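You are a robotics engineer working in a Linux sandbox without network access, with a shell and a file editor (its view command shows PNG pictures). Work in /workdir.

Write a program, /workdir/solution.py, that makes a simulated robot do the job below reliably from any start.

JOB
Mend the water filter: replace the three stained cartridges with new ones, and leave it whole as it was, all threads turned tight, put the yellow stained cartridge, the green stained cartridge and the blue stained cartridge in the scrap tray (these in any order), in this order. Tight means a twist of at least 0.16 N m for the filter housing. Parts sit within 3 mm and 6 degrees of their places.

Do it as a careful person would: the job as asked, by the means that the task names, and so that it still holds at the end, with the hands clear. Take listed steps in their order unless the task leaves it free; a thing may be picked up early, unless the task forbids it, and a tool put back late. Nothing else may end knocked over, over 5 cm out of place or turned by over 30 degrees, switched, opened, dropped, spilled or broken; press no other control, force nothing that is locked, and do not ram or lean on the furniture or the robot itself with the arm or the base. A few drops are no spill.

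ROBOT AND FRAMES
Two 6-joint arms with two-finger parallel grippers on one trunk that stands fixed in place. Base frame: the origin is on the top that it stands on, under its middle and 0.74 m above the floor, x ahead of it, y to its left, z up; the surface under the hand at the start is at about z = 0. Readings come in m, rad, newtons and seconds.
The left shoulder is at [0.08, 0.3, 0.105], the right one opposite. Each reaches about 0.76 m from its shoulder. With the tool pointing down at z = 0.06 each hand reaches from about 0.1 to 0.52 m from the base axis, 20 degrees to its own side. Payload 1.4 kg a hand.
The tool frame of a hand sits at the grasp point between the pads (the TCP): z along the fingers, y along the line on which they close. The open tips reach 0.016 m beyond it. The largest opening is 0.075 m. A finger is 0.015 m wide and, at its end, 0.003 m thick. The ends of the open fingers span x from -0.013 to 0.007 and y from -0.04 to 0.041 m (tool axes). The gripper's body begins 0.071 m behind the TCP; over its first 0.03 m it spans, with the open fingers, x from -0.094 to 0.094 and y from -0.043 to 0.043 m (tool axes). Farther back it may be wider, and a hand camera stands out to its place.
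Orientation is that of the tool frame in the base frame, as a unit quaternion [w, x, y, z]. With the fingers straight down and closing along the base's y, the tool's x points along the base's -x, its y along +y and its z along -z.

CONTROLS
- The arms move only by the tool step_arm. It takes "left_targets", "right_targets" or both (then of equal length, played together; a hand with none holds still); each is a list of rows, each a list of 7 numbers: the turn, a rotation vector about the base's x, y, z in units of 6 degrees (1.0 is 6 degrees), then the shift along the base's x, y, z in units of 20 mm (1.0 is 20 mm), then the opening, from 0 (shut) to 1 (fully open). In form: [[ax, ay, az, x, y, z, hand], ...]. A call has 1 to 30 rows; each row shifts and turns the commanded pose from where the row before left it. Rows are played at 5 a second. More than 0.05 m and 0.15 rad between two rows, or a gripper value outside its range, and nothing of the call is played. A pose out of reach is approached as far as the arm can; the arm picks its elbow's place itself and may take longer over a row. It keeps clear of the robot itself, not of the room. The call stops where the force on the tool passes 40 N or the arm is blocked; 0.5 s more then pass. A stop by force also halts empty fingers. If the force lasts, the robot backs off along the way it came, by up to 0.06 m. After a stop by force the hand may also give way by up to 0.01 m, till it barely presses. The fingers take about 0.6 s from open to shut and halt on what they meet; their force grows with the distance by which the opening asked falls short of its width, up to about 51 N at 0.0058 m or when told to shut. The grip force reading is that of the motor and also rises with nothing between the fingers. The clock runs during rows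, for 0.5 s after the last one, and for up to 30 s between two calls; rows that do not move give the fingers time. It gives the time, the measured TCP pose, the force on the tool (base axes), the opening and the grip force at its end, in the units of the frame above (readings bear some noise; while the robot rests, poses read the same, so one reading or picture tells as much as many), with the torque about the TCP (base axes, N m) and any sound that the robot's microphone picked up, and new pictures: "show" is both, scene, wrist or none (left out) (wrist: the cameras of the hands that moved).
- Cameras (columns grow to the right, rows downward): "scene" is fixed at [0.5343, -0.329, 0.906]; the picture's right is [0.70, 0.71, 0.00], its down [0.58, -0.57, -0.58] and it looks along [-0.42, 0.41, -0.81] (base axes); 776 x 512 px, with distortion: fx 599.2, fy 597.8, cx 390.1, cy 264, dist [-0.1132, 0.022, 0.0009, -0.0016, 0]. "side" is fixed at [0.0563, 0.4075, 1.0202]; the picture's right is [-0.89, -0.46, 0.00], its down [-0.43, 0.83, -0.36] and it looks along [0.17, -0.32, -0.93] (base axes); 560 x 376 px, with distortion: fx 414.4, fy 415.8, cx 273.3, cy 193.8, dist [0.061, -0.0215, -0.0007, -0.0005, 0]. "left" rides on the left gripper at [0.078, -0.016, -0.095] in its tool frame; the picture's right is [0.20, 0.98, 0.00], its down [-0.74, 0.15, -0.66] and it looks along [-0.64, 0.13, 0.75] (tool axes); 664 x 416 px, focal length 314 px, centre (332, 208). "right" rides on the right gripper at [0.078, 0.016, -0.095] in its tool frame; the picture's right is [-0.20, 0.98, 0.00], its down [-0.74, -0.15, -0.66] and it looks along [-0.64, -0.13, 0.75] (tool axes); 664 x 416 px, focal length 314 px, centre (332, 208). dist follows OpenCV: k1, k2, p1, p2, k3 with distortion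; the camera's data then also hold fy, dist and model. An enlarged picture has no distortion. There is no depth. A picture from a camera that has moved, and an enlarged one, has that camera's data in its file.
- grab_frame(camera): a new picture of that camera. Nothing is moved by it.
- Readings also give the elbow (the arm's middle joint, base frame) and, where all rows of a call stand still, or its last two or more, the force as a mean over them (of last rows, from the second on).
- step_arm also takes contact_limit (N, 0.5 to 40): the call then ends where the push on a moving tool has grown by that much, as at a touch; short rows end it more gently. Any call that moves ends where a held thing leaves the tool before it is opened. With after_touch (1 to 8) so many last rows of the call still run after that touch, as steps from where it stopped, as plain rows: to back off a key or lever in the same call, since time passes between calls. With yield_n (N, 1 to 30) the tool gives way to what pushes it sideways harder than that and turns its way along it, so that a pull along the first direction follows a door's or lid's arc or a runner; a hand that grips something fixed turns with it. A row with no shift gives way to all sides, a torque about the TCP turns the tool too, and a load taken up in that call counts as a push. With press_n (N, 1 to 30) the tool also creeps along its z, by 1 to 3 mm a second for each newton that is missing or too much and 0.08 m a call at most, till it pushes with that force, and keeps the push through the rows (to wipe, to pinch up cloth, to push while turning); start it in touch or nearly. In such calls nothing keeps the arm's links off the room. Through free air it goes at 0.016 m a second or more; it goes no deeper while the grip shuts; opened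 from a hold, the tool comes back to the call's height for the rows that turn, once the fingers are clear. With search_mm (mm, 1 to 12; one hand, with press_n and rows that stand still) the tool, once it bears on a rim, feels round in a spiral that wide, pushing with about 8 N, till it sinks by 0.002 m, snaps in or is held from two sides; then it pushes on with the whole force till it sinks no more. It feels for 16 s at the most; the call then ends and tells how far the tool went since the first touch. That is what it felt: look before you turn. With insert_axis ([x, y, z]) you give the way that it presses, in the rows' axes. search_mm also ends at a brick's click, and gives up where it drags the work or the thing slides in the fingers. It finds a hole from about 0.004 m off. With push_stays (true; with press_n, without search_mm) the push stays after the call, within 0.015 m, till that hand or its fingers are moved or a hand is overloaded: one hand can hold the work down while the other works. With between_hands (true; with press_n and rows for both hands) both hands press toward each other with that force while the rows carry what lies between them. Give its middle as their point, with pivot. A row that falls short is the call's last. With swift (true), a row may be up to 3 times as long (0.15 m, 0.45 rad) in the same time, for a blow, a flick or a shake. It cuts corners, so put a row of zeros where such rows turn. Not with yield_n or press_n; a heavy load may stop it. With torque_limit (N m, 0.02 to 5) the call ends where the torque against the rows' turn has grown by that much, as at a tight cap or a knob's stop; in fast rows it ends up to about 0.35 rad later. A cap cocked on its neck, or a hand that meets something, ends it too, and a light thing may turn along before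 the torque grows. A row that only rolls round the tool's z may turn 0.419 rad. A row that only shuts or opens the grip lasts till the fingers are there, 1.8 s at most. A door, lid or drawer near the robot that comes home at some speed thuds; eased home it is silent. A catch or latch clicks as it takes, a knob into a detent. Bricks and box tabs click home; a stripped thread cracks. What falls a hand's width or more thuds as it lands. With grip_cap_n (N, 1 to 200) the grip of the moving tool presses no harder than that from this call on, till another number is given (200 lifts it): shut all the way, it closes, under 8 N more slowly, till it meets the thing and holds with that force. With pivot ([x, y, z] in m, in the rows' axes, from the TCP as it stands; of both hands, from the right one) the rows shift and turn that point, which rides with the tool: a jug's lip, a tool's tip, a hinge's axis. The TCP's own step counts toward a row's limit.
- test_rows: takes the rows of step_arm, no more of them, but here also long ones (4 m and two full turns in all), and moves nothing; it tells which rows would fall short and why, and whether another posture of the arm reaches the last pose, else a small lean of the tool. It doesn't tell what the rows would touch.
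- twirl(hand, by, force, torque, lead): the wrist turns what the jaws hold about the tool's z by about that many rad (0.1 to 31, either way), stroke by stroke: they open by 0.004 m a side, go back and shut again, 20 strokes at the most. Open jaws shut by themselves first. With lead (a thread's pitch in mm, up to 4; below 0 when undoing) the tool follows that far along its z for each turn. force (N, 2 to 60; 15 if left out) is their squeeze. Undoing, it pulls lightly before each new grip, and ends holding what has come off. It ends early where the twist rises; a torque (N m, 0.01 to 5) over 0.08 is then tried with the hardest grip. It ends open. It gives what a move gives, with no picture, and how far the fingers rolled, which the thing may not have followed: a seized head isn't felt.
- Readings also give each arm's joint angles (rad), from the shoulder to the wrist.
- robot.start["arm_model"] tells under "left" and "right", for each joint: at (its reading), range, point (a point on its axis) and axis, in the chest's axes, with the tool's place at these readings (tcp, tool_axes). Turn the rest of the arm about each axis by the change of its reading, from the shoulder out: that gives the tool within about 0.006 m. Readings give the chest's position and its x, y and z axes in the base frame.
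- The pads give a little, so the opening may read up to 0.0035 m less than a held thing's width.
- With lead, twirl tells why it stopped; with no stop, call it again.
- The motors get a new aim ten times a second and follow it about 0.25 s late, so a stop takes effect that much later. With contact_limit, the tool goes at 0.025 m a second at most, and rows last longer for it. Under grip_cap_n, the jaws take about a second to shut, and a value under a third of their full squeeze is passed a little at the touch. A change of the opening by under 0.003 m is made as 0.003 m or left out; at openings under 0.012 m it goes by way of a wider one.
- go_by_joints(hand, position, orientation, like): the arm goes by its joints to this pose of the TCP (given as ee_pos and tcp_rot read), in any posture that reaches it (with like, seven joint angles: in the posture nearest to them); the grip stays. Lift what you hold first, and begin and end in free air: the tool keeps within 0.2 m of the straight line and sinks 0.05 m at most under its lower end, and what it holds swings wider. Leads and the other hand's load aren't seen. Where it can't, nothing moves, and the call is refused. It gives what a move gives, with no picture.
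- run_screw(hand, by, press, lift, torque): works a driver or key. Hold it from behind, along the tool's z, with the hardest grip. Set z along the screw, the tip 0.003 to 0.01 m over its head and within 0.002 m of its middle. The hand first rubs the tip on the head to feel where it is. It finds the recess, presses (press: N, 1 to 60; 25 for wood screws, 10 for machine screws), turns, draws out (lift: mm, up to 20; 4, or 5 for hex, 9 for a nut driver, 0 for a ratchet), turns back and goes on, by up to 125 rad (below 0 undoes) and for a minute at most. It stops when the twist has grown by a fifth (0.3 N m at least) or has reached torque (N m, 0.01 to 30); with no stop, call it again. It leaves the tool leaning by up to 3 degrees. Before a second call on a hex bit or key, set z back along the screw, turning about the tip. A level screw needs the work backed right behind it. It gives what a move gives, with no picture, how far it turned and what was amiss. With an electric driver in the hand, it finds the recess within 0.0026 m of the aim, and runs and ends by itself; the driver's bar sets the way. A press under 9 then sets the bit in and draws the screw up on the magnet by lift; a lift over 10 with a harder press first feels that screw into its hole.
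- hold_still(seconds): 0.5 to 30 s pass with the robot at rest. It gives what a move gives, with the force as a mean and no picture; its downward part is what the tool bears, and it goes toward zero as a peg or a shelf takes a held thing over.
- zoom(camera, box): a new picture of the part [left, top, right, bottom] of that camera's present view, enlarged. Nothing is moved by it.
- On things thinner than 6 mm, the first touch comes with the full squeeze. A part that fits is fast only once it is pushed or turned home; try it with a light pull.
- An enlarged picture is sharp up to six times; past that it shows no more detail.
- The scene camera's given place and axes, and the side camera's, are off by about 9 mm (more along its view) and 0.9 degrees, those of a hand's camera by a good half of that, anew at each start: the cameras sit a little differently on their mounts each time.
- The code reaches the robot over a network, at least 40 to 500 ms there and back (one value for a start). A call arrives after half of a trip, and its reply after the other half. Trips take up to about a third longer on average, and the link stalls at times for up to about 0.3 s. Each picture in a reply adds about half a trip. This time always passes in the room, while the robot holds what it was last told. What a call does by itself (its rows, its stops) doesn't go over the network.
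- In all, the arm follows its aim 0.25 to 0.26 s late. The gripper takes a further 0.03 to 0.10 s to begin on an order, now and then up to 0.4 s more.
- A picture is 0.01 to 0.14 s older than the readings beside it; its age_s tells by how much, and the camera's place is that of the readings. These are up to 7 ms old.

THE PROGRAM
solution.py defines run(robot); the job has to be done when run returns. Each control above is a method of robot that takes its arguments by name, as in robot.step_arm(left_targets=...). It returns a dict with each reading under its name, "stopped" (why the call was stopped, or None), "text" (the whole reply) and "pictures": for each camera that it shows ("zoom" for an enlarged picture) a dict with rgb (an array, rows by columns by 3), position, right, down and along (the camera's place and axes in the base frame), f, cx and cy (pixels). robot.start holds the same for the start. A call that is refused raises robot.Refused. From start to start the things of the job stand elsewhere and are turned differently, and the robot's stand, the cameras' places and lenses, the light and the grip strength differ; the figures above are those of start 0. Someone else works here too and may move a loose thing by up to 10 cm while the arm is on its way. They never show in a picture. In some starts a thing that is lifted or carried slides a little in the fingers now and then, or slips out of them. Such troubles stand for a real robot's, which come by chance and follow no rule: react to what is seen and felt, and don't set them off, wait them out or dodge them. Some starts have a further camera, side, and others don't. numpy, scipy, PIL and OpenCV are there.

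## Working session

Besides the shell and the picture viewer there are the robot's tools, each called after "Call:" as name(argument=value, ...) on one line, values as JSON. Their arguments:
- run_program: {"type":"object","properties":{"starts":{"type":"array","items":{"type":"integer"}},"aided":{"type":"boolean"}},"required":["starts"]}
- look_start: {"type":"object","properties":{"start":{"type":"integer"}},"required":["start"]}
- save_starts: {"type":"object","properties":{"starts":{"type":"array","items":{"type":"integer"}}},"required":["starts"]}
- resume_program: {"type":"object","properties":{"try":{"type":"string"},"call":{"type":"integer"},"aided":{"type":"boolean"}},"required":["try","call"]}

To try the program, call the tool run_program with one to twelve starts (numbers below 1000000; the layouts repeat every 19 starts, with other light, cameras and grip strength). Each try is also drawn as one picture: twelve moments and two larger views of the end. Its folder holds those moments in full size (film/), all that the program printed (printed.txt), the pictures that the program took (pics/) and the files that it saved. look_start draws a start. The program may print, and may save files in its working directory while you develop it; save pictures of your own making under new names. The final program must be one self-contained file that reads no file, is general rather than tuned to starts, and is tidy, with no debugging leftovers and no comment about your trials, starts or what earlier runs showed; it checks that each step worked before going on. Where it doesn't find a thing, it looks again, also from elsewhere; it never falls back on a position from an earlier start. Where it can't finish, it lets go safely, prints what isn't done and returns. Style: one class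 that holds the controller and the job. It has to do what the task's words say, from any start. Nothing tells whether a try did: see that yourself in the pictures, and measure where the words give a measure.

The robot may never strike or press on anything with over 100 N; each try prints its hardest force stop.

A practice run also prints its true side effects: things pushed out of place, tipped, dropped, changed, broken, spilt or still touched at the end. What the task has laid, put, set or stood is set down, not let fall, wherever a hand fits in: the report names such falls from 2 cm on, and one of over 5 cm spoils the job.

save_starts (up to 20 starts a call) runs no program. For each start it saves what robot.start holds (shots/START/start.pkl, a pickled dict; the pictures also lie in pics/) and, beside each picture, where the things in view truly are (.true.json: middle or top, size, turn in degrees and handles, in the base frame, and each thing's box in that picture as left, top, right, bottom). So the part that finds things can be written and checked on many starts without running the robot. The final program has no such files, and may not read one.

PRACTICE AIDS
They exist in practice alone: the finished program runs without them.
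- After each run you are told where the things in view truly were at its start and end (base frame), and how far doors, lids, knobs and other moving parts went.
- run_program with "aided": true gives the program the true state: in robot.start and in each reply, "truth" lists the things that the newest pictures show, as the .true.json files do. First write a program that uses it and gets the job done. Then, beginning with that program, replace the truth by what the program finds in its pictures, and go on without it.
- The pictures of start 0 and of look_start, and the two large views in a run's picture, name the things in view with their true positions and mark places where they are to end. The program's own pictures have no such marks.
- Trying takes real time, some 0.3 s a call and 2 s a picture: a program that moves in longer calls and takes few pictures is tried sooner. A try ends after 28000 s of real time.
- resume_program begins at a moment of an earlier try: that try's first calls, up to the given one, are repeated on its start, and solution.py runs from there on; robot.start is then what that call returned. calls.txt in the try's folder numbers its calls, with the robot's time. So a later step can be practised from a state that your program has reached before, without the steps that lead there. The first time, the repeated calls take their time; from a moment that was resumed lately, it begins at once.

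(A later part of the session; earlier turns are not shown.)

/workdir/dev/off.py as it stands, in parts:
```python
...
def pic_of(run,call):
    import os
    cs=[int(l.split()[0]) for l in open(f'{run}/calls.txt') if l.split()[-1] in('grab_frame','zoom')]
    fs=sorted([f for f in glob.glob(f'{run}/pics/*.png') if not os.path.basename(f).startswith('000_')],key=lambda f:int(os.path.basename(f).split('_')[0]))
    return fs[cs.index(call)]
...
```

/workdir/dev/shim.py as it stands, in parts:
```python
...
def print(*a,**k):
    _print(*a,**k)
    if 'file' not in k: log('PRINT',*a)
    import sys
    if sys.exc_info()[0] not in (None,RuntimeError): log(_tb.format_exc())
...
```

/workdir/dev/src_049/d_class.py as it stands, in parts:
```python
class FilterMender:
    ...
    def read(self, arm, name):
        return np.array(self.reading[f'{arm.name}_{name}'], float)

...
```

Call:
run_program(starts=[125,126,127,129,130,131,132,133,134,140,143,166], aided=true)

```text
start 125: the program ran to its end; ended at 1538 s after 726 calls; force stops 0; side effects: none; picture: runs/048_start125/film.png
truly, at the start (base frame, m): filter cartridge middle [0.283, -0.064, 0.048], turned -170.0 degrees; filter cartridge middle [0.236, 0.07, 0.048], turned 144.0 degrees; filter cartridge middle [0.217, -0.226, 0.048], turned 37.0 degrees; filter housing middle [0.395, 0.187, 0.093], turned -90.0 degrees; filter housing middle [0.395, 0.092, 0.093], turned -90.0 degrees; filter housing middle [0.395, -0.003, 0.093], turned -90.0 degrees; stained cartridge middle [0.395, 0.187, 0.082], turned -90.0 degrees; stained cartridge middle [0.395, 0.092, 0.082], turned -90.0 degrees; stained cartridge middle [0.395, -0.003, 0.082], turned -90.0 degrees; filter scrap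 top [0.345, 0.365, 0.004], turned -90.0 degrees; scrap tray middle [0.345, 0.365, 0.02], turned -90.0 degrees; leaflet middle [0.606, 0.371, 0.133], turned -86.0 degrees; filter base middle [0.395, 0.065, 0.085], turned -90.0 degrees; swivel spout middle [0.395, -0.563, 0.052], turned 0.0 degrees; spout rest middle [0.395, -0.563, 0.023], turned 0.0 degrees; glide ring middle [0.255, -0.575, 0.004], turned -90.0 degrees
truly, at the end (base frame, m): filter cartridge middle [0.395, 0.187, 0.082], turned 165.0 degrees; filter cartridge middle [0.395, 0.093, 0.082], turned 133.0 degrees; filter cartridge middle [0.395, -0.003, 0.082], turned 60.0 degrees; filter housing middle [0.395, 0.187, 0.093], turned 155.0 degrees; filter housing middle [0.395, 0.092, 0.093], turned 143.0 degrees; filter housing middle [0.395, -0.003, 0.093], turned 85.0 degrees; stained cartridge middle [0.332, 0.329, 0.052], turned -73.0 degrees; stained cartridge middle [0.388, 0.4, 0.052], turned -18.0 degrees; stained cartridge middle [0.297, 0.402, 0.052], turned -13.0 degrees; filter scrap top [0.345, 0.365, 0.004], turned -90.0 degrees; limiter ring middle [0.255, -0.485, 0.005], turned -90.0 degrees; glide ring middle [0.255, -0.575, 0.004], turned -90.0 degrees; foot ring middle [0.255, -0.675, 0.006], turned -90.0 degrees; swivel spout middle [0.395, -0.563, 0.052], turned 0.0 degrees; scrap tray middle [0.345, 0.365, 0.02], turned -90.0 degrees; spout rest middle [0.395, -0.563, 0.023], turned 0.0 degrees
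The job is done.

start 126: the program ran to its end; ended at 1521 s after 691 calls; force stops 0; side effects: none; picture: runs/048_start126/film.png
truly, at the start (base frame, m): filter cartridge middle [0.144, -0.183, 0.048], turned -75.0 degrees; filter cartridge middle [0.237, 0.015, 0.048], turned 72.0 degrees; filter cartridge middle [0.161, 0.008, 0.048], turned 129.0 degrees; filter housing middle [0.345, 0.137, 0.093], turned -90.0 degrees; filter housing middle [0.345, 0.042, 0.093], turned -90.0 degrees; filter housing middle [0.345, -0.053, 0.093], turned -90.0 degrees; stained cartridge middle [0.345, 0.137, 0.082], turned -90.0 degrees; stained cartridge middle [0.345, 0.042, 0.082], turned -90.0 degrees; stained cartridge middle [0.345, -0.053, 0.082], turned -90.0 degrees; filter scrap top [0.295, 0.315, 0.004], turned -90.0 degrees; leaflet middle [0.546, 0.262, 0.133], turned -89.0 degrees; scrap tray middle [0.295, 0.315, 0.02], turned -90.0 degrees; filter base middle [0.345, 0.015, 0.085], turned -90.0 degrees; limiter ring middle [0.205, -0.535, 0.005], turned -90.0 degrees; swivel spout middle [0.345, -0.613, 0.052], turned 0.0 degrees; spout rest middle [0.345, -0.613, 0.023], turned 0.0 degrees
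truly, at the end (base frame, m): filter cartridge middle [0.344, 0.138, 0.082], turned 31.0 degrees; filter cartridge middle [0.345, 0.042, 0.082], turned 67.0 degrees; filter cartridge middle [0.345, -0.052, 0.082], turned 121.0 degrees; filter housing middle [0.345, 0.138, 0.093], turned 141.0 degrees; filter housing middle [0.345, 0.043, 0.093], turned -178.0 degrees; filter housing middle [0.345, -0.052, 0.093], turned 91.0 degrees; stained cartridge middle [0.261, 0.283, 0.052], turned -75.0 degrees; stained cartridge middle [0.333, 0.356, 0.052], turned -19.0 degrees; stained cartridge middle [0.245, 0.356, 0.052], turned 3.0 degrees; filter scrap top [0.295, 0.315, 0.004], turned -90.0 degrees; limiter ring middle [0.205, -0.535, 0.005], turned -90.0 degrees; glide ring middle [0.205, -0.625, 0.004], turned -90.0 degrees; swivel spout middle [0.345, -0.613, 0.052], turned 0.0 degrees; foot ring middle [0.205, -0.725, 0.006], turned -90.0 degrees; spout rest middle [0.345, -0.613, 0.023], turned 0.0 degrees; scrap tray middle [0.295, 0.315, 0.02], turned -90.0 degrees
The job is done.

start 127: the program ran to its end; ended at 1852 s after 767 calls; force stops 0; side effects: none; picture: runs/048_start127/film.png
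truly, at the start (base frame, m): filter cartridge middle [0.234, -0.297, 0.048], turned -32.0 degrees; filter cartridge middle [0.172, -0.185, 0.048], turned 75.0 degrees; filter cartridge middle [0.217, 0.022, 0.048], turned 79.0 degrees; filter housing middle [0.345, 0.087, 0.093], turned -90.0 degrees; filter housing middle [0.345, -0.008, 0.093], turned -90.0 degrees; filter housing middle [0.345, -0.103, 0.093], turned -90.0 degrees; stained cartridge middle [0.345, 0.087, 0.082], turned -90.0 degrees; stained cartridge middle [0.345, -0.008, 0.082], turned -90.0 degrees; stained cartridge middle [0.345, -0.103, 0.082], turned -90.0 degrees; filter scrap top [0.295, 0.265, 0.004], turned -90.0 degrees; scrap tray middle [0.295, 0.265, 0.02], turned -90.0 degrees; leaflet middle [0.567, 0.181, 0.133], turned -91.0 degrees; filter base middle [0.345, -0.035, 0.085], turned -90.0 degrees; limiter ring middle [0.205, -0.585, 0.005], turned -90.0 degrees; swivel spout middle [0.345, -0.663, 0.052], turned 0.0 degrees; spout rest middle [0.345, -0.663, 0.023], turned 0.0 degrees
truly, at the end (base frame, m): filter cartridge middle [0.344, 0.088, 0.082], turned 72.0 degrees; filter cartridge middle [0.344, -0.007, 0.082], turned 127.0 degrees; filter cartridge middle [0.344, -0.102, 0.082], turned 109.0 degrees; filter housing middle [0.345, 0.088, 0.093], turned 116.0 degrees; filter housing middle [0.345, -0.007, 0.093], turned 86.0 degrees; filter housing middle [0.345, -0.102, 0.093], turned 78.0 degrees; stained cartridge middle [0.277, 0.238, 0.052], turned 69.0 degrees; stained cartridge middle [0.337, 0.298, 0.052], turned 18.0 degrees; stained cartridge middle [0.251, 0.302, 0.052], turned 16.0 degrees; filter scrap top [0.295, 0.265, 0.004], turned -90.0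 degrees; limiter ring middle [0.205, -0.585, 0.005], turned -90.0 degrees; glide ring middle [0.205, -0.675, 0.004], turned -90.0 degrees; swivel spout middle [0.345, -0.663, 0.052], turned 0.0 degrees; spout rest middle [0.345, -0.663, 0.023], turned 0.0 degrees; scrap tray middle [0.295, 0.265, 0.02], turned -90.0 degrees; foot ring middle [0.205, -0.775, 0.006], turned -90.0 degrees
The job is done.

start 129: the program ran to its end; ended at 904 s after 456 calls; force stops 0; side effects: none; picture: runs/048_start129/film.png
truly, at the start (base frame, m): filter cartridge middle [0.357, -0.311, 0.048], turned 134.0 degrees; filter cartridge middle [0.281, -0.319, 0.048], turned 117.0 degrees; filter cartridge middle [0.182, -0.075, 0.048], turned -156.0 degrees; filter housing middle [0.395, 0.187, 0.093], turned -90.0 degrees; filter housing middle [0.395, 0.092, 0.093], turned -90.0 degrees; filter housing middle [0.395, -0.003, 0.093], turned -90.0 degrees; stained cartridge middle [0.395, 0.187, 0.082], turned -90.0 degrees; stained cartridge middle [0.395, 0.092, 0.082], turned -90.0 degrees; stained cartridge middle [0.395, -0.003, 0.082], turned -90.0 degrees; filter scrap top [0.345, 0.365, 0.004], turned -90.0 degrees; scrap tray middle [0.345, 0.365, 0.02], turned -90.0 degrees; leaflet middle [0.596, 0.269, 0.133], turned -98.0 degrees; filter base middle [0.395, 0.065, 0.085], turned -90.0 degrees; limiter ring middle [0.255, -0.485, 0.005], turned -90.0 degrees; swivel spout middle [0.395, -0.563, 0.052], turned 0.0 degrees; spout rest middle [0.395, -0.563, 0.023], turned 0.0 degrees
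truly, at the end (base frame, m): filter cartridge middle [0.357, -0.311, 0.048], turned 134.0 degrees; filter cartridge middle [0.319, -0.367, 0.019], turned -164.0 degrees; filter cartridge middle [0.394, -0.003, 0.082], turned -147.0 degrees; filter housing middle [0.395, 0.187, 0.093], turned -90.0 degrees; filter housing middle [0.246, 0.09, 0.059], turned 112.0 degrees; filter housing middle [0.395, -0.003, 0.093], turned 76.0 degrees; stained cartridge middle [0.395, 0.187, 0.082], turned -90.0 degrees; stained cartridge middle [0.268, 0.193, 0.048], turned -73.0 degrees; stained cartridge middle [0.268, -0.031, 0.048], turned -81.0 degrees; filter scrap top [0.345, 0.365, 0.004], turned -90.0 degrees; limiter ring middle [0.255, -0.485, 0.005], turned -90.0 degrees; glide ring middle [0.255, -0.575, 0.004], turned -90.0 degrees; foot ring middle [0.255, -0.675, 0.006], turned -90.0 degrees; swivel spout middle [0.395, -0.563, 0.052], turned 0.0 degrees; scrap tray middle [0.345, 0.365, 0.02], turned -90.0 degrees; spout rest middle [0.395, -0.563, 0.023], turned 0.0 degrees
Setback: the right arm was stopped in row 6 (right hand): the held thing left the tool; the commanded pose is now the measured one.
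Setback: the new green cartridge is not where it was.
Setback: the new green cartridge is not where it was.
Setback: the new green cartridge is not where it was.
Not done: the new green cartridge is not in the filter; the new yellow cartridge is not in the filter; the housing of the green station is not tight; the blue stained cartridge is not in the scrap tray; the green stained cartridge is not in the scrap tray; the yellow stained cartridge is not in the scrap tray.

start 130: the program ran to its end; ended at 1837 s after 747 calls; force stops 0; side effects: none; picture: runs/048_start130/film.png
truly, at the start (base frame, m): filter cartridge middle [0.442, -0.309, 0.048], turned 11.0 degrees; filter cartridge middle [0.279, -0.364, 0.048], turned 22.0 degrees; filter cartridge middle [0.239, -0.214, 0.048], turned 28.0 degrees; filter housing middle [0.345, 0.037, 0.093], turned -90.0 degrees; filter housing middle [0.345, -0.058, 0.093], turned -90.0 degrees; filter housing middle [0.346, -0.153, 0.093], turned -90.0 degrees; stained cartridge middle [0.345, 0.036, 0.082], turned -98.0 degrees; stained cartridge middle [0.345, -0.058, 0.082], turned -90.0 degrees; stained cartridge middle [0.346, -0.153, 0.082], turned -90.0 degrees; filter scrap top [0.295, 0.215, 0.004], turned -90.0 degrees; leaflet middle [0.557, 0.245, 0.133], turned -84.0 degrees; scrap tray middle [0.295, 0.215, 0.02], turned -90.0 degrees; filter base middle [0.345, -0.085, 0.085], turned -90.0 degrees; limiter ring middle [0.205, -0.635, 0.005], turned -90.0 degrees; swivel spout middle [0.345, -0.713, 0.052], turned 0.0 degrees; spout rest middle [0.345, -0.713, 0.023], turned 0.0 degrees
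truly, at the end (base frame, m): filter cartridge middle [0.345, 0.037, 0.082], turned 66.0 degrees; filter cartridge middle [0.345, -0.058, 0.082], turned 109.0 degrees; filter cartridge middle [0.345, -0.153, 0.082], turned -11.0 degrees; filter housing middle [0.345, 0.037, 0.093], turned -91.0 degrees; filter housing middle [0.345, -0.058, 0.093], turned 103.0 degrees; filter housing middle [0.345, -0.153, 0.093], turned 60.0 degrees; stained cartridge middle [0.284, 0.196, 0.052], turned -147.0 degrees; stained cartridge middle [0.328, 0.252, 0.052], turned 2.0 degrees; stained cartridge middle [0.247, 0.253, 0.052], turned 145.0 degrees; filter scrap top [0.295, 0.215, 0.004], turned -90.0 degrees; limiter ring middle [0.205, -0.635, 0.005], turned -90.0 degrees; glide ring middle [0.205, -0.725, 0.004], turned -90.0 degrees; swivel spout middle [0.345, -0.713, 0.052], turned 0.0 degrees; spout rest middle [0.345, -0.713, 0.023], turned 0.0 degrees; foot ring middle [0.205, -0.825, 0.006], turned -90.0 degrees; scrap tray middle [0.295, 0.215, 0.02], turned -90.0 degrees
The job is done.

start 131: the program ran to its end; ended at 1729 s after 656 calls; force stops 0; side effects: none; picture: runs/048_start131/film.png
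truly, at the start (base frame, m): filter cartridge middle [0.239, 0.11, 0.048], turned 77.0 degrees; filter cartridge middle [0.39, -0.245, 0.048], turned -142.0 degrees; filter cartridge middle [0.231, -0.206, 0.048], turned 94.0 degrees; filter housing middle [0.395, 0.187, 0.093], turned -90.0 degrees; filter housing middle [0.395, 0.092, 0.093], turned -90.0 degrees; filter housing middle [0.395, -0.003, 0.093], turned -90.0 degrees; stained cartridge middle [0.395, 0.187, 0.082], turned -90.0 degrees; stained cartridge middle [0.395, 0.092, 0.082], turned -90.0 degrees; stained cartridge middle [0.395, -0.003, 0.082], turned -90.0 degrees; filter scrap top [0.345, 0.365, 0.004], turned -90.0 degrees; scrap tray middle [0.345, 0.365, 0.02], turned -90.0 degrees; leaflet middle [0.588, 0.286, 0.133], turned -89.0 degrees; filter base middle [0.395, 0.065, 0.085], turned -90.0 degrees; limiter ring middle [0.255, -0.485, 0.005], turned -90.0 degrees; swivel spout middle [0.395, -0.563, 0.052], turned 0.0 degrees; spout rest middle [0.395, -0.563, 0.023], turned 0.0 degrees
truly, at the end (base frame, m): filter cartridge middle [0.395, 0.187, 0.082], turned 78.0 degrees; filter cartridge middle [0.395, 0.092, 0.082], turned -150.0 degrees; filter cartridge middle [0.396, -0.003, 0.082], turned 97.0 degrees; filter housing middle [0.395, 0.187, 0.093], turned 135.0 degrees; filter housing middle [0.395, 0.092, 0.093], turned 109.0 degrees; filter housing middle [0.395, -0.003, 0.093], turned 19.0 degrees; stained cartridge middle [0.329, 0.33, 0.052], turned -85.0 degrees; stained cartridge middle [0.382, 0.402, 0.052], turned -44.0 degrees; stained cartridge middle [0.304, 0.401, 0.052], turned -15.0 degrees; filter scrap top [0.345, 0.365, 0.004], turned -90.0 degrees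; limiter ring middle [0.255, -0.485, 0.005], turned -90.0 degrees; glide ring middle [0.255, -0.575, 0.004], turned -90.0 degrees; foot ring middle [0.255, -0.675, 0.006], turned -90.0 degrees; swivel spout middle [0.395, -0.563, 0.052], turned 0.0 degrees; spout rest middle [0.395, -0.563, 0.023], turned 0.0 degrees; scrap tray middle [0.345, 0.365, 0.02], turned -90.0 degrees
The job is done.

start 132: the program ran to its end; ended at 1668 s after 736 calls; force stops 0; side effects: none; picture: runs/048_start132/film.png
truly, at the start (base frame, m): filter cartridge middle [0.062, -0.134, 0.048], turned 23.0 degrees; filter cartridge middle [0.207, -0.192, 0.048], turned 156.0 degrees; filter cartridge middle [0.272, -0.337, 0.048], turned 136.0 degrees; filter housing middle [0.295, 0.137, 0.093], turned -90.0 degrees; filter housing middle [0.295, 0.042, 0.093], turned -90.0 degrees; filter housing middle [0.295, -0.053, 0.093], turned -90.0 degrees; stained cartridge middle [0.295, 0.137, 0.082], turned -90.0 degrees; stained cartridge middle [0.295, 0.042, 0.082], turned -90.0 degrees; stained cartridge middle [0.295, -0.053, 0.082], turned -90.0 degrees; filter scrap top [0.245, 0.315, 0.004], turned -90.0 degrees; leaflet middle [0.508, 0.291, 0.133], turned -91.0 degrees; scrap tray middle [0.245, 0.315, 0.02], turned -90.0 degrees; filter base middle [0.295, 0.015, 0.085], turned -90.0 degrees; swivel spout middle [0.295, -0.613, 0.052], turned 0.0 degrees; spout rest middle [0.295, -0.613, 0.023], turned 0.0 degrees; limiter ring middle [0.155, -0.535, 0.005], turned -90.0 degrees
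truly, at the end (base frame, m): filter cartridge middle [0.294, 0.137, 0.082], turned 50.0 degrees; filter cartridge middle [0.294, 0.042, 0.082], turned -128.0 degrees; filter cartridge middle [0.294, -0.052, 0.082], turned 167.0 degrees; filter housing middle [0.294, 0.137, 0.093], turned -157.0 degrees; filter housing middle [0.295, 0.042, 0.093], turned -158.0 degrees; filter housing middle [0.295, -0.053, 0.093], turned 102.0 degrees; stained cartridge middle [0.247, 0.282, 0.052], turned -139.0 degrees; stained cartridge middle [0.299, 0.353, 0.052], turned -14.0 degrees; stained cartridge middle [0.211, 0.349, 0.052], turned 28.0 degrees; filter scrap top [0.245, 0.315, 0.004], turned -90.0 degrees; limiter ring middle [0.155, -0.535, 0.005], turned -90.0 degrees; glide ring middle [0.155, -0.625, 0.004], turned -90.0 degrees; swivel spout middle [0.295, -0.613, 0.052], turned 0.0 degrees; spout rest middle [0.295, -0.613, 0.023], turned 0.0 degrees; foot ring middle [0.155, -0.725, 0.006], turned -90.0 degrees; scrap tray middle [0.245, 0.315, 0.02], turned -90.0 degrees
The job is done.

start 133: the program ran to its end; ended at 1506 s after 698 calls; force stops 0; side effects: none; picture: runs/048_start133/film.png
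truly, at the start (base frame, m): filter cartridge middle [0.19, -0.15, 0.048], turned 37.0 degrees; filter cartridge middle [0.292, -0.246, 0.048], turned 110.0 degrees; filter cartridge middle [0.126, -0.02, 0.048], turned 104.0 degrees; filter housing middle [0.345, 0.187, 0.093], turned -90.0 degrees; filter housing middle [0.345, 0.092, 0.093], turned -90.0 degrees; filter housing middle [0.345, -0.003, 0.093], turned -90.0 degrees; stained cartridge middle [0.345, 0.187, 0.082], turned -90.0 degrees; stained cartridge middle [0.345, 0.092, 0.082], turned -90.0 degrees; stained cartridge middle [0.345, -0.003, 0.082], turned -90.0 degrees; filter scrap top [0.295, 0.365, 0.004], turned -90.0 degrees; leaflet middle [0.542, 0.257, 0.133], turned -94.0 degrees; scrap tray middle [0.295, 0.365, 0.02], turned -90.0 degrees; filter base middle [0.345, 0.065, 0.085], turned -90.0 degrees; swivel spout middle [0.345, -0.563, 0.052], turned 0.0 degrees; limiter ring middle [0.205, -0.485, 0.005], turned -90.0 degrees; spout rest middle [0.345, -0.563, 0.023], turned 0.0 degrees
truly, at the end (base frame, m): filter cartridge middle [0.344, 0.187, 0.082], turned 17.0 degrees; filter cartridge middle [0.344, 0.093, 0.082], turned 165.0 degrees; filter cartridge middle [0.344, -0.002, 0.082], turned 125.0 degrees; filter housing middle [0.345, 0.187, 0.093], turned 120.0 degrees; filter housing middle [0.345, 0.092, 0.093], turned 139.0 degrees; filter housing middle [0.345, -0.003, 0.093], turned 85.0 degrees; stained cartridge middle [0.274, 0.335, 0.052], turned -28.0 degrees; stained cartridge middle [0.339, 0.402, 0.052], turned -1.0 degrees; stained cartridge middle [0.246, 0.404, 0.052], turned -53.0 degrees; limiter ring middle [0.205, -0.485, 0.005], turned -90.0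 degrees; glide ring middle [0.205, -0.575, 0.004], turned -90.0 degrees; swivel spout middle [0.345, -0.563, 0.052], turned 0.0 degrees; foot ring middle [0.205, -0.675, 0.006], turned -90.0 degrees; spout rest middle [0.345, -0.563, 0.023], turned 0.0 degrees; scrap tray middle [0.295, 0.365, 0.02], turned -90.0 degrees
The job is done.

start 134: the program ran to its end; ended at 1477 s after 666 calls; force stops 0; side effects: none; picture: runs/048_start134/film.png
truly, at the start (base frame, m): filter cartridge middle [0.259, 0.043, 0.048], turned 10.0 degrees; filter cartridge middle [0.297, -0.224, 0.048], turned -59.0 degrees; filter cartridge middle [0.325, -0.327, 0.048], turned 46.0 degrees; filter housing middle [0.395, 0.187, 0.093], turned -90.0 degrees; filter housing middle [0.395, 0.092, 0.093], turned -90.0 degrees; filter housing middle [0.395, -0.003, 0.093], turned -90.0 degrees; stained cartridge middle [0.395, 0.187, 0.082], turned -90.0 degrees; stained cartridge middle [0.395, 0.092, 0.082], turned -90.0 degrees; stained cartridge middle [0.395, -0.003, 0.082], turned -90.0 degrees; filter scrap top [0.345, 0.365, 0.004], turned -90.0 degrees; scrap tray middle [0.345, 0.365, 0.02], turned -90.0 degrees; leaflet middle [0.6, 0.35, 0.133], turned -96.0 degrees; filter base middle [0.395, 0.065, 0.085], turned -90.0 degrees; limiter ring middle [0.255, -0.485, 0.005], turned -90.0 degrees; swivel spout middle [0.395, -0.563, 0.052], turned 0.0 degrees; spout rest middle [0.395, -0.563, 0.023], turned 0.0 degrees
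truly, at the end (base frame, m): filter cartridge middle [0.395, 0.187, 0.082], turned 14.0 degrees; filter cartridge middle [0.394, 0.093, 0.082], turned -13.0 degrees; filter cartridge middle [0.394, -0.002, 0.082], turned 48.0 degrees; filter housing middle [0.395, 0.188, 0.093], turned 112.0 degrees; filter housing middle [0.395, 0.093, 0.093], turned 154.0 degrees; filter housing middle [0.395, -0.002, 0.093], turned 76.0 degrees; stained cartridge middle [0.326, 0.328, 0.052], turned -79.0 degrees; stained cartridge middle [0.384, 0.402, 0.052], turned 10.0 degrees; stained cartridge middle [0.294, 0.402, 0.052], turned -7.0 degrees; filter scrap top [0.345, 0.365, 0.004], turned -90.0 degrees; limiter ring middle [0.255, -0.485, 0.005], turned -90.0 degrees; glide ring middle [0.255, -0.575, 0.004], turned -90.0 degrees; foot ring middle [0.255, -0.675, 0.006], turned -90.0 degrees; swivel spout middle [0.395, -0.563, 0.052], turned 0.0 degrees; scrap tray middle [0.345, 0.365, 0.02], turned -90.0 degrees; spout rest middle [0.395, -0.563, 0.023], turned 0.0 degrees
The job is done.

start 140: the program ran to its end; ended at 1497 s after 729 calls; force stops 0; side effects: none; picture: runs/048_start140/film.png
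truly, at the start (base frame, m): filter cartridge middle [0.286, 0.055, 0.048], turned 136.0 degrees; filter cartridge middle [0.351, -0.257, 0.048], turned -168.0 degrees; filter cartridge middle [0.109, -0.155, 0.048], turned -135.0 degrees; filter housing middle [0.395, 0.287, 0.093], turned -90.0 degrees; filter housing middle [0.395, 0.192, 0.093], turned -90.0 degrees; filter housing middle [0.395, 0.097, 0.093], turned -90.0 degrees; stained cartridge middle [0.395, 0.287, 0.082], turned -90.0 degrees; stained cartridge middle [0.395, 0.192, 0.082], turned -90.0 degrees; stained cartridge middle [0.395, 0.097, 0.082], turned -90.0 degrees; filter scrap top [0.345, 0.465, 0.004], turned -90.0 degrees; filter base middle [0.395, 0.165, 0.085], turned -90.0 degrees; swivel spout middle [0.395, -0.463, 0.052], turned 0.0 degrees; scrap tray middle [0.345, 0.465, 0.02], turned -90.0 degrees; limiter ring middle [0.255, -0.385, 0.005], turned -90.0 degrees; spout rest middle [0.395, -0.463, 0.023], turned 0.0 degrees; leaflet middle [0.601, 0.487, 0.133], turned -83.0 degrees
truly, at the end (base frame, m): filter cartridge middle [0.394, 0.287, 0.082], turned 83.0 degrees; filter cartridge middle [0.394, 0.192, 0.082], turned -87.0 degrees; filter cartridge middle [0.394, 0.097, 0.082], turned -31.0 degrees; filter housing middle [0.395, 0.287, 0.093], turned 128.0 degrees; filter housing middle [0.395, 0.192, 0.093], turned 134.0 degrees; filter housing middle [0.395, 0.097, 0.093], turned 96.0 degrees; stained cartridge middle [0.295, 0.432, 0.052], turned -96.0 degrees; stained cartridge middle [0.384, 0.508, 0.052], turned 4.0 degrees; stained cartridge middle [0.3, 0.504, 0.052], turned 15.0 degrees; filter scrap top [0.345, 0.465, 0.004], turned -90.0 degrees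; glide ring middle [0.255, -0.475, 0.004], turned -90.0 degrees; foot ring middle [0.255, -0.575, 0.006], turned -90.0 degrees; limiter ring middle [0.255, -0.385, 0.005], turned -90.0 degrees; scrap tray middle [0.345, 0.465, 0.02], turned -90.0 degrees; swivel spout middle [0.395, -0.463, 0.052], turned 0.0 degrees; spout rest middle [0.395, -0.463, 0.023], turned 0.0 degrees
Setback: the right arm met something on its way.
The job is done.

start 143: the program ran to its end; ended at 1705 s after 877 calls; force stops 0; side effects: none; picture: runs/048_start143/film.png
truly, at the start (base frame, m): filter cartridge middle [0.21, -0.417, 0.048], turned 87.0 degrees; filter cartridge middle [0.192, -0.266, 0.048], turned 19.0 degrees; filter cartridge middle [0.214, -0.118, 0.048], turned 94.0 degrees; filter housing middle [0.345, 0.037, 0.093], turned -90.0 degrees; filter housing middle [0.345, -0.058, 0.093], turned -90.0 degrees; filter housing middle [0.346, -0.153, 0.093], turned -90.0 degrees; stained cartridge middle [0.345, 0.037, 0.082], turned -90.0 degrees; stained cartridge middle [0.345, -0.058, 0.082], turned -89.0 degrees; stained cartridge middle [0.346, -0.153, 0.082], turned -89.0 degrees; filter scrap top [0.295, 0.215, 0.004], turned -90.0 degrees; scrap tray middle [0.295, 0.215, 0.02], turned -90.0 degrees; leaflet middle [0.526, 0.168, 0.133], turned -91.0 degrees; filter base middle [0.346, -0.085, 0.085], turned -90.0 degrees; limiter ring middle [0.205, -0.635, 0.005], turned -90.0 degrees; swivel spout middle [0.345, -0.713, 0.052], turned 0.0 degrees; spout rest middle [0.345, -0.713, 0.023], turned 0.0 degrees
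truly, at the end (base frame, m): filter cartridge middle [0.344, 0.037, 0.082], turned -136.0 degrees; filter cartridge middle [0.345, -0.058, 0.082], turned 110.0 degrees; filter cartridge middle [0.345, -0.153, 0.082], turned 0.0 degrees; filter housing middle [0.345, 0.037, 0.093], turned 126.0 degrees; filter housing middle [0.345, -0.058, 0.093], turned 142.0 degrees; filter housing middle [0.346, -0.153, 0.093], turned 87.0 degrees; stained cartridge middle [0.267, 0.187, 0.052], turned -115.0 degrees; stained cartridge middle [0.322, 0.25, 0.052], turned -53.0 degrees; stained cartridge middle [0.242, 0.251, 0.052], turned 84.0 degrees; filter scrap top [0.295, 0.215, 0.004], turned -90.0 degrees; limiter ring middle [0.205, -0.635, 0.005], turned -90.0 degrees; glide ring middle [0.205, -0.725, 0.004], turned -90.0 degrees; swivel spout middle [0.345, -0.713, 0.052], turned 0.0 degrees; spout rest middle [0.345, -0.713, 0.023], turned 0.0 degrees; scrap tray middle [0.295, 0.215, 0.02], turned -90.0 degrees; foot ring middle [0.205, -0.825, 0.006], turned -90.0 degrees
The job is done.

start 166: the program ran to its end; ended at 1591 s after 680 calls; force stops 0; side effects: none; picture: runs/048_start166/film.png
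truly, at the start (base frame, m): filter cartridge middle [0.006, -0.116, 0.048], turned 17.0 degrees; filter cartridge middle [0.109, 0.07, 0.048], turned 139.0 degrees; filter cartridge middle [0.208, 0.075, 0.048], turned -64.0 degrees; filter housing middle [0.341, 0.065, 0.093], turned -135.0 degrees; filter housing middle [0.274, -0.002, 0.093], turned -135.0 degrees; filter housing middle [0.206, -0.069, 0.093], turned -135.0 degrees; stained cartridge middle [0.341, 0.065, 0.082], turned -135.0 degrees; stained cartridge middle [0.274, -0.002, 0.082], turned -135.0 degrees; stained cartridge middle [0.206, -0.069, 0.082], turned -135.0 degrees; filter scrap top [0.431, 0.226, 0.004], turned -135.0 degrees; scrap tray middle [0.431, 0.226, 0.02], turned -135.0 degrees; filter base middle [0.255, -0.021, 0.085], turned -135.0 degrees; leaflet middle [0.583, -0.024, 0.133], turned -135.0 degrees
truly, at the end (base frame, m): filter cartridge middle [0.34, 0.066, 0.082], turned 17.0 degrees; filter cartridge middle [0.273, -0.003, 0.082], turned 107.0 degrees; filter cartridge middle [0.206, -0.069, 0.082], turned -120.0 degrees; filter housing middle [0.34, 0.065, 0.093], turned 57.0 degrees; filter housing middle [0.273, -0.002, 0.093], turned 128.0 degrees; filter housing middle [0.206, -0.069, 0.093], turned 58.0 degrees; stained cartridge middle [0.382, 0.227, 0.052], turned -39.0 degrees; stained cartridge middle [0.48, 0.231, 0.052], turned -38.0 degrees; stained cartridge middle [0.423, 0.29, 0.052], turned 2.0 degrees; filter scrap top [0.432, 0.226, 0.004], turned -135.0 degrees; swivel spout middle [-0.19, -0.465, 0.052], turned -45.0 degrees; spout rest middle [-0.189, -0.465, 0.023], turned -45.0 degrees
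Setback: the left arm finds no clear way.
The job is done.
```

```bash
cd /workdir; n=$(grep -n "PRINT Setback: the right arm was" runs/048_start129/log.txt | cut -d: -f1); sed -n "$((n-4)),$((n+48))p" runs/048_start129/log.txt | cut -c1-200; head -2 runs/048_start129/log.txt
```

```text
right_joint angles: [0.29, -0.393, 0.0, 1.894, 1.129, 1.831, 0.358]
right_elbow: [-0.0179, -0.323, 0.349]
chest position: [-0.0002, 0.0002, 0.1049]
chest axes: [[1.0, 0.0, 0.0], [0.0, 1.0, 0.0], [0.0, 0.0, 1.0]]
 404 PRINT Setback: the right arm was stopped in row 6 (right hand): the held thing left the tool; the commanded pose is now the measured one.
 404 > free_hands
 406 ---- t=803 real=871 cpu=49
 406 > find_things
 407  travel r [ 142.9 -496.7  228.2] az -64 tilt 25 e=[-0.   0.3 -3. ] clr 83
 410  fit n1 w0 edges 4 share 0.05 score 0.36 d=[0.8 2.6 2. ] cam [-0. -0. -0.] [-0.  0. -0.]
 410  fit n1 w1 edges 8 share 0.10 score 0.44 d=[ 13.7 -10.3   0.8] cam [-0.8  0.7  0.1] [0.1 0.2 0.2]
 411  fit n1 w0 edges 12 share 0.12 score 0.47 d=[ 2.4 -3.4 -0. ] cam [-0.1  0.1  0. ] [0. 0. 0.]
 411  fit n1 w1 edges 49 share 0.46 score 0.62 d=[20.  27.4  0.3] cam [-0.8 -1.1 -0.9] [-0.4  0.3  0. ]
 412  fit n1 w0 edges 42 share 0.34 score 0.43 d=[ 1.5  4.6 -4.3] cam [ 0.  -0.1 -0.8] [ 0.1  0.1 -0. ]
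 412  fit n1 w1 edges 40 share 0.32 score 0.41 d=[ 2.2  4.6 -2.2] cam [ 0.1 -0.1 -0.4] [ 0.  0. -0.]
 413  fit n1 w0 edges 6 share 0.07 score 0.25 d=[1.1 1.4 1.4] cam [ 0.  -0.1 -0.1] [-0.  0. -0.]
 413  fit n1 w1 edges 12 share 0.22 score 0.59 d=[  7.4 -19.3  -5.7] cam [-0.4  1.2  1. ] [ 0.4 -0.   0.2]
 414  fit n1 w0 edges 10 share 0.09 score 0.54 d=[ 0.5 -0.4 -1.4] cam [-0.2  0.1 -0.7] [0.1 0.1 0. ]
 414  fit n1 w1 edges 9 share 0.08 score 0.51 d=[ 3.4 -4.   0.5] cam [-0.3  0.3 -0.9] [ 0.1  0.1 -0. ]
 414  findings [(0, None), (0.28, [240.0, 182.0, 48.0]), (0, None), (0, None), (0, None)]
 414  = the new green cartridge table seated False foot [240.  182.4   0.3] tilt 0.0 hd -91 TRUE [394.  -3.  82.] tilt 0 yaw -147.0 d=[-154.   185.4  -34.2]
 414  > seek left the new green cartridge None
 416   travel l [203.3 192.  143.6] az -13 tilt 19 e=[-0.1 -0.9 -0.6] clr 30
 417    fit n1 w0 edges 5 share 0.05 score 0.28 d=[ 7.1 -7.9  0.1] cam [-0.  0. -0.] [0. 0. 0.]
 417    fit n1 w1 edges 45 share 0.36 score 0.50 d=[ 9.6 18.8 -0.1] cam [-0.  -0.1  0. ] [-0. -0. -0.]
 417    fit n1 w0 edges 10 share 0.09 score 0.32 d=[1.3 1.  1.8] cam [0. 0. 0.] [ 0. -0. -0.]
 417    fit n1 w1 edges 17 share 0.18 score 0.46 d=[-14.7  15.7  -0.5] cam [ 0.  -0.1  0. ] [-0. -0. -0.]
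 417    fit n1 w0 edges 11 share 0.10 score 0.46 d=[ 5.3 -1.   0. ] cam [-0.  0. -0.] [-0.  0.  0.]
 417    fit n1 w1 edges 12 share 0.11 score 0.48 d=[ 4.5 -1.2  0.2] cam [-0.  0. -0.] [-0.  0.  0.]
 417    fit n1 w0 edges 11 share 0.12 score 0.44 d=[ 3.3  4.4 -0.6] cam [-0. -0. -0.] [-0.  0. -0.]
 417    fit n1 w1 edges 17 share 0.19 score 0.57 d=[ 1.6 -0.5  5.3] cam [-0.  -0.  -0.1] [0. 0. 0.]
 417    fit n1 w0 edges 13 share 0.15 score 0.52 d=[-7.   4.  -0.3] cam [ 0. -0.  0.] [-0. -0.  0.]
 417    fit n1 w1 edges 11 share 0.13 score 0.53 d=[-6.9  4.1 -0.5] cam [ 0. -0.  0.] [-0. -0.  0.]
 417    findings [(0, None), (0, None), (0, None), (0, None), (0, None)]
 418   travel l [235.3 178.9 140.6] az 33 tilt 4 e=[-1.9 -2.  -3.1] clr 25
 419    fit n1 w0 edges 17 share 0.14 score 0.43 d=[1.2 7.9 0.2] cam [-0. -0. -0.] [-0. -0. -0.]
 419    fit n1 w1 edges 54 share 0.45 score 0.57 d=[ 7.9 17.8 -0. ] cam [-0.  -0.1  0. ] [-0. -0. -0.]
 419    fit n1 w0 edges 20 share 0.24 score 0.38 d=[-13.4  -0.7  -6.2] cam [0. 0. 0.] [-0. -0.  0.]
 419    fit n1 w1 edges 21 share 0.25 score 0.40 d=[-13.2  -2.4  -6.4] cam [0. 0. 0.] [-0. -0.  0.]
 419    fit n1 w0 edges 1 share 0.01 score 0.30 d=[-0.6 -0.  -0. ] cam [0. 0. 0.] [ 0. -0. -0.]
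 419    fit n1 w1 edges 3 share 0.05 score 0.47 d=[  6.8 -26.8  -2.3] cam [-0.   0.1  0. ] [0. 0. 0.]
 419    fit n1 w0 edges 4 share 0.05 score 0.45 d=[3.1 0.5 0.1] cam [-0. -0. -0.] [ 0.  0. -0.]
 419    fit n1 w1 edges 6 share 0.10 score 0.53 d=[-12.   -7.6  -0.1] cam [0. 0. 0.] [ 0. -0.  0.]
 419    fit n1 w0 edges 13 share 0.18 score 0.32 d=[ 0.6 -1.1  2.7] cam [0. 0. 0.] [ 0. -0. -0.]
 419    fit n1 w1 edges 13 share 0.18 score 0.30 d=[-2.4 -1.7  1.6] cam [0. 0. 0.] [ 0. -0.  0.]
 419    findings [(0, None), (0, None), (0, None), (0, None), (0, None)]
 420   travel l [136.1 157.6 163.4] az -18 tilt 37 e=[-3.1 -0.8 -0.4] clr 57
 421    fit n1 w0 edges 10 share 0.08 score 0.26 d=[-6.6 -9.1 -0.3] cam [0.  0.  0.1] [ 0. -0.  0.]
 421    fit n1 w1 edges 38 share 0.54 score 0.52 d=[10.9 15.7  1. ] cam [-0.  -0.  -0.3] [ 0.  0. -0.]
 421    fit n1 w0 edges 12 share 0.10 score 0.33 d=[-1.7  1.   0.9] cam [ 0. -0.  0.] [ 0. -0. -0.]
 421    fit n1 w1 edges 15 share 0.15 score 0.54 d=[-11.7  17.2  -3.2] cam [ 0.  -0.1  0. ] [-0. -0. -0.]
 421    fit n1 w0 edges 8 share 0.11 score 0.52 d=[-7.9  4.5 -0.1] cam [ 0. -0.  0.] [-0. -0. -0.]
 421    fit n1 w1 edges 8 share 0.11 score 0.52 d=[-8.1  4.5 -0.1] cam [ 0. -0.  0.] [-0. -0. -0.]
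   2 line l [357.6 292.7 200. ] e=[-0.5 -0.2 -4.9] er=[-0.1  0.7  0. ] F=[5.1 0.9 4. ] M=[-1.  9. -2.] gap=75.0 gf=0
   4 line r [ 356.6 -291.6  200. ] e=[ 0.7 -0.5 -1. ] er=[ 0.1 -0.  -0.3] F=[ 3.1 -1.3  2.8] M=[2. 7. 6.] gap=75.0 gf=0
```

```bash
cd /workdir; grep -E "> find_things|findings|PRINT|> seek" runs/048_start129/log.txt | awk '$1>=404' | cut -c1-170; python - <<'E'
exec(open('/workdir/dev/off.py').read())
r='runs/048_start129'
fs=[pic_of(r,c) for c in (408,409)]; print(fs)
ims=[cv2.imread(f) for f in fs]; h=ims[0].shape[0]
ims[1]=cv2.resize(ims[1],(int(ims[1].shape[1]*h/ims[1].shape[0]),h))
top=np.hstack(ims)
zs=[cv2.imread(f'{r}/fits/{c:04d}_1.jpg') for c in (411,412)]; zs=[cv2.resize(z,(top.shape[1]//2,500)) for z in zs]; b=np.hstack(zs)
cv2.imwrite('/tmp/m.png',np.vstack([top[:,:b.shape[1]],b]))
E
```

```text
 404 PRINT Setback: the right arm was stopped in row 6 (right hand): the held thing left the tool; the commanded pose is now the measured one.
 406 > find_things
 414  findings [(0, None), (0.28, [240.0, 182.0, 48.0]), (0, None), (0, None), (0, None)]
 414  > seek left the new green cartridge None
 417    findings [(0, None), (0, None), (0, None), (0, None), (0, None)]
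 419    findings [(0, None), (0, None), (0, None), (0, None), (0, None)]
 421    findings [(0, None), (0, None), (0, None), (0, None), (0, None)]
 421 PRINT Setback: the new green cartridge is not where it was.
 422 > find_things
 431  findings [(0, None), (0, None), (0.28, [240.0, 181.0, 48.0]), (0, None), (0, None)]
 431  > seek left the new green cartridge None
 433    findings [(0, None), (0, None), (0, None), (0, None), (0, None)]
 435    findings [(0, None), (0, None), (0, None), (0, None), (0, None)]
 437    findings [(0, None), (0, None), (0, None), (0, None), (0, None)]
 437 PRINT Setback: the new green cartridge is not where it was.
 438 > find_things
 447  findings [(0, None), (0, None), (0.28, [240.0, 181.0, 48.0]), (0, None), (0, None)]
 447  > seek left the new green cartridge None
 449    findings [(0, None), (0, None), (0, None), (0, None), (0, None)]
 451    findings [(0, None), (0, None), (0, None), (0, None), (0, None)]
 453    findings [(0, None), (0, None), (0, None), (0, None), (0, None)]
 453 PRINT Setback: the new green cartridge is not where it was.
 456 PRINT Not done: the new green cartridge is not in the filter; the new yellow cartridge is not in the filter; the housing of the green station is not tight; the blue 
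['runs/048_start129/pics/452_scene.png', 'runs/048_start129/pics/453_side.png']
```

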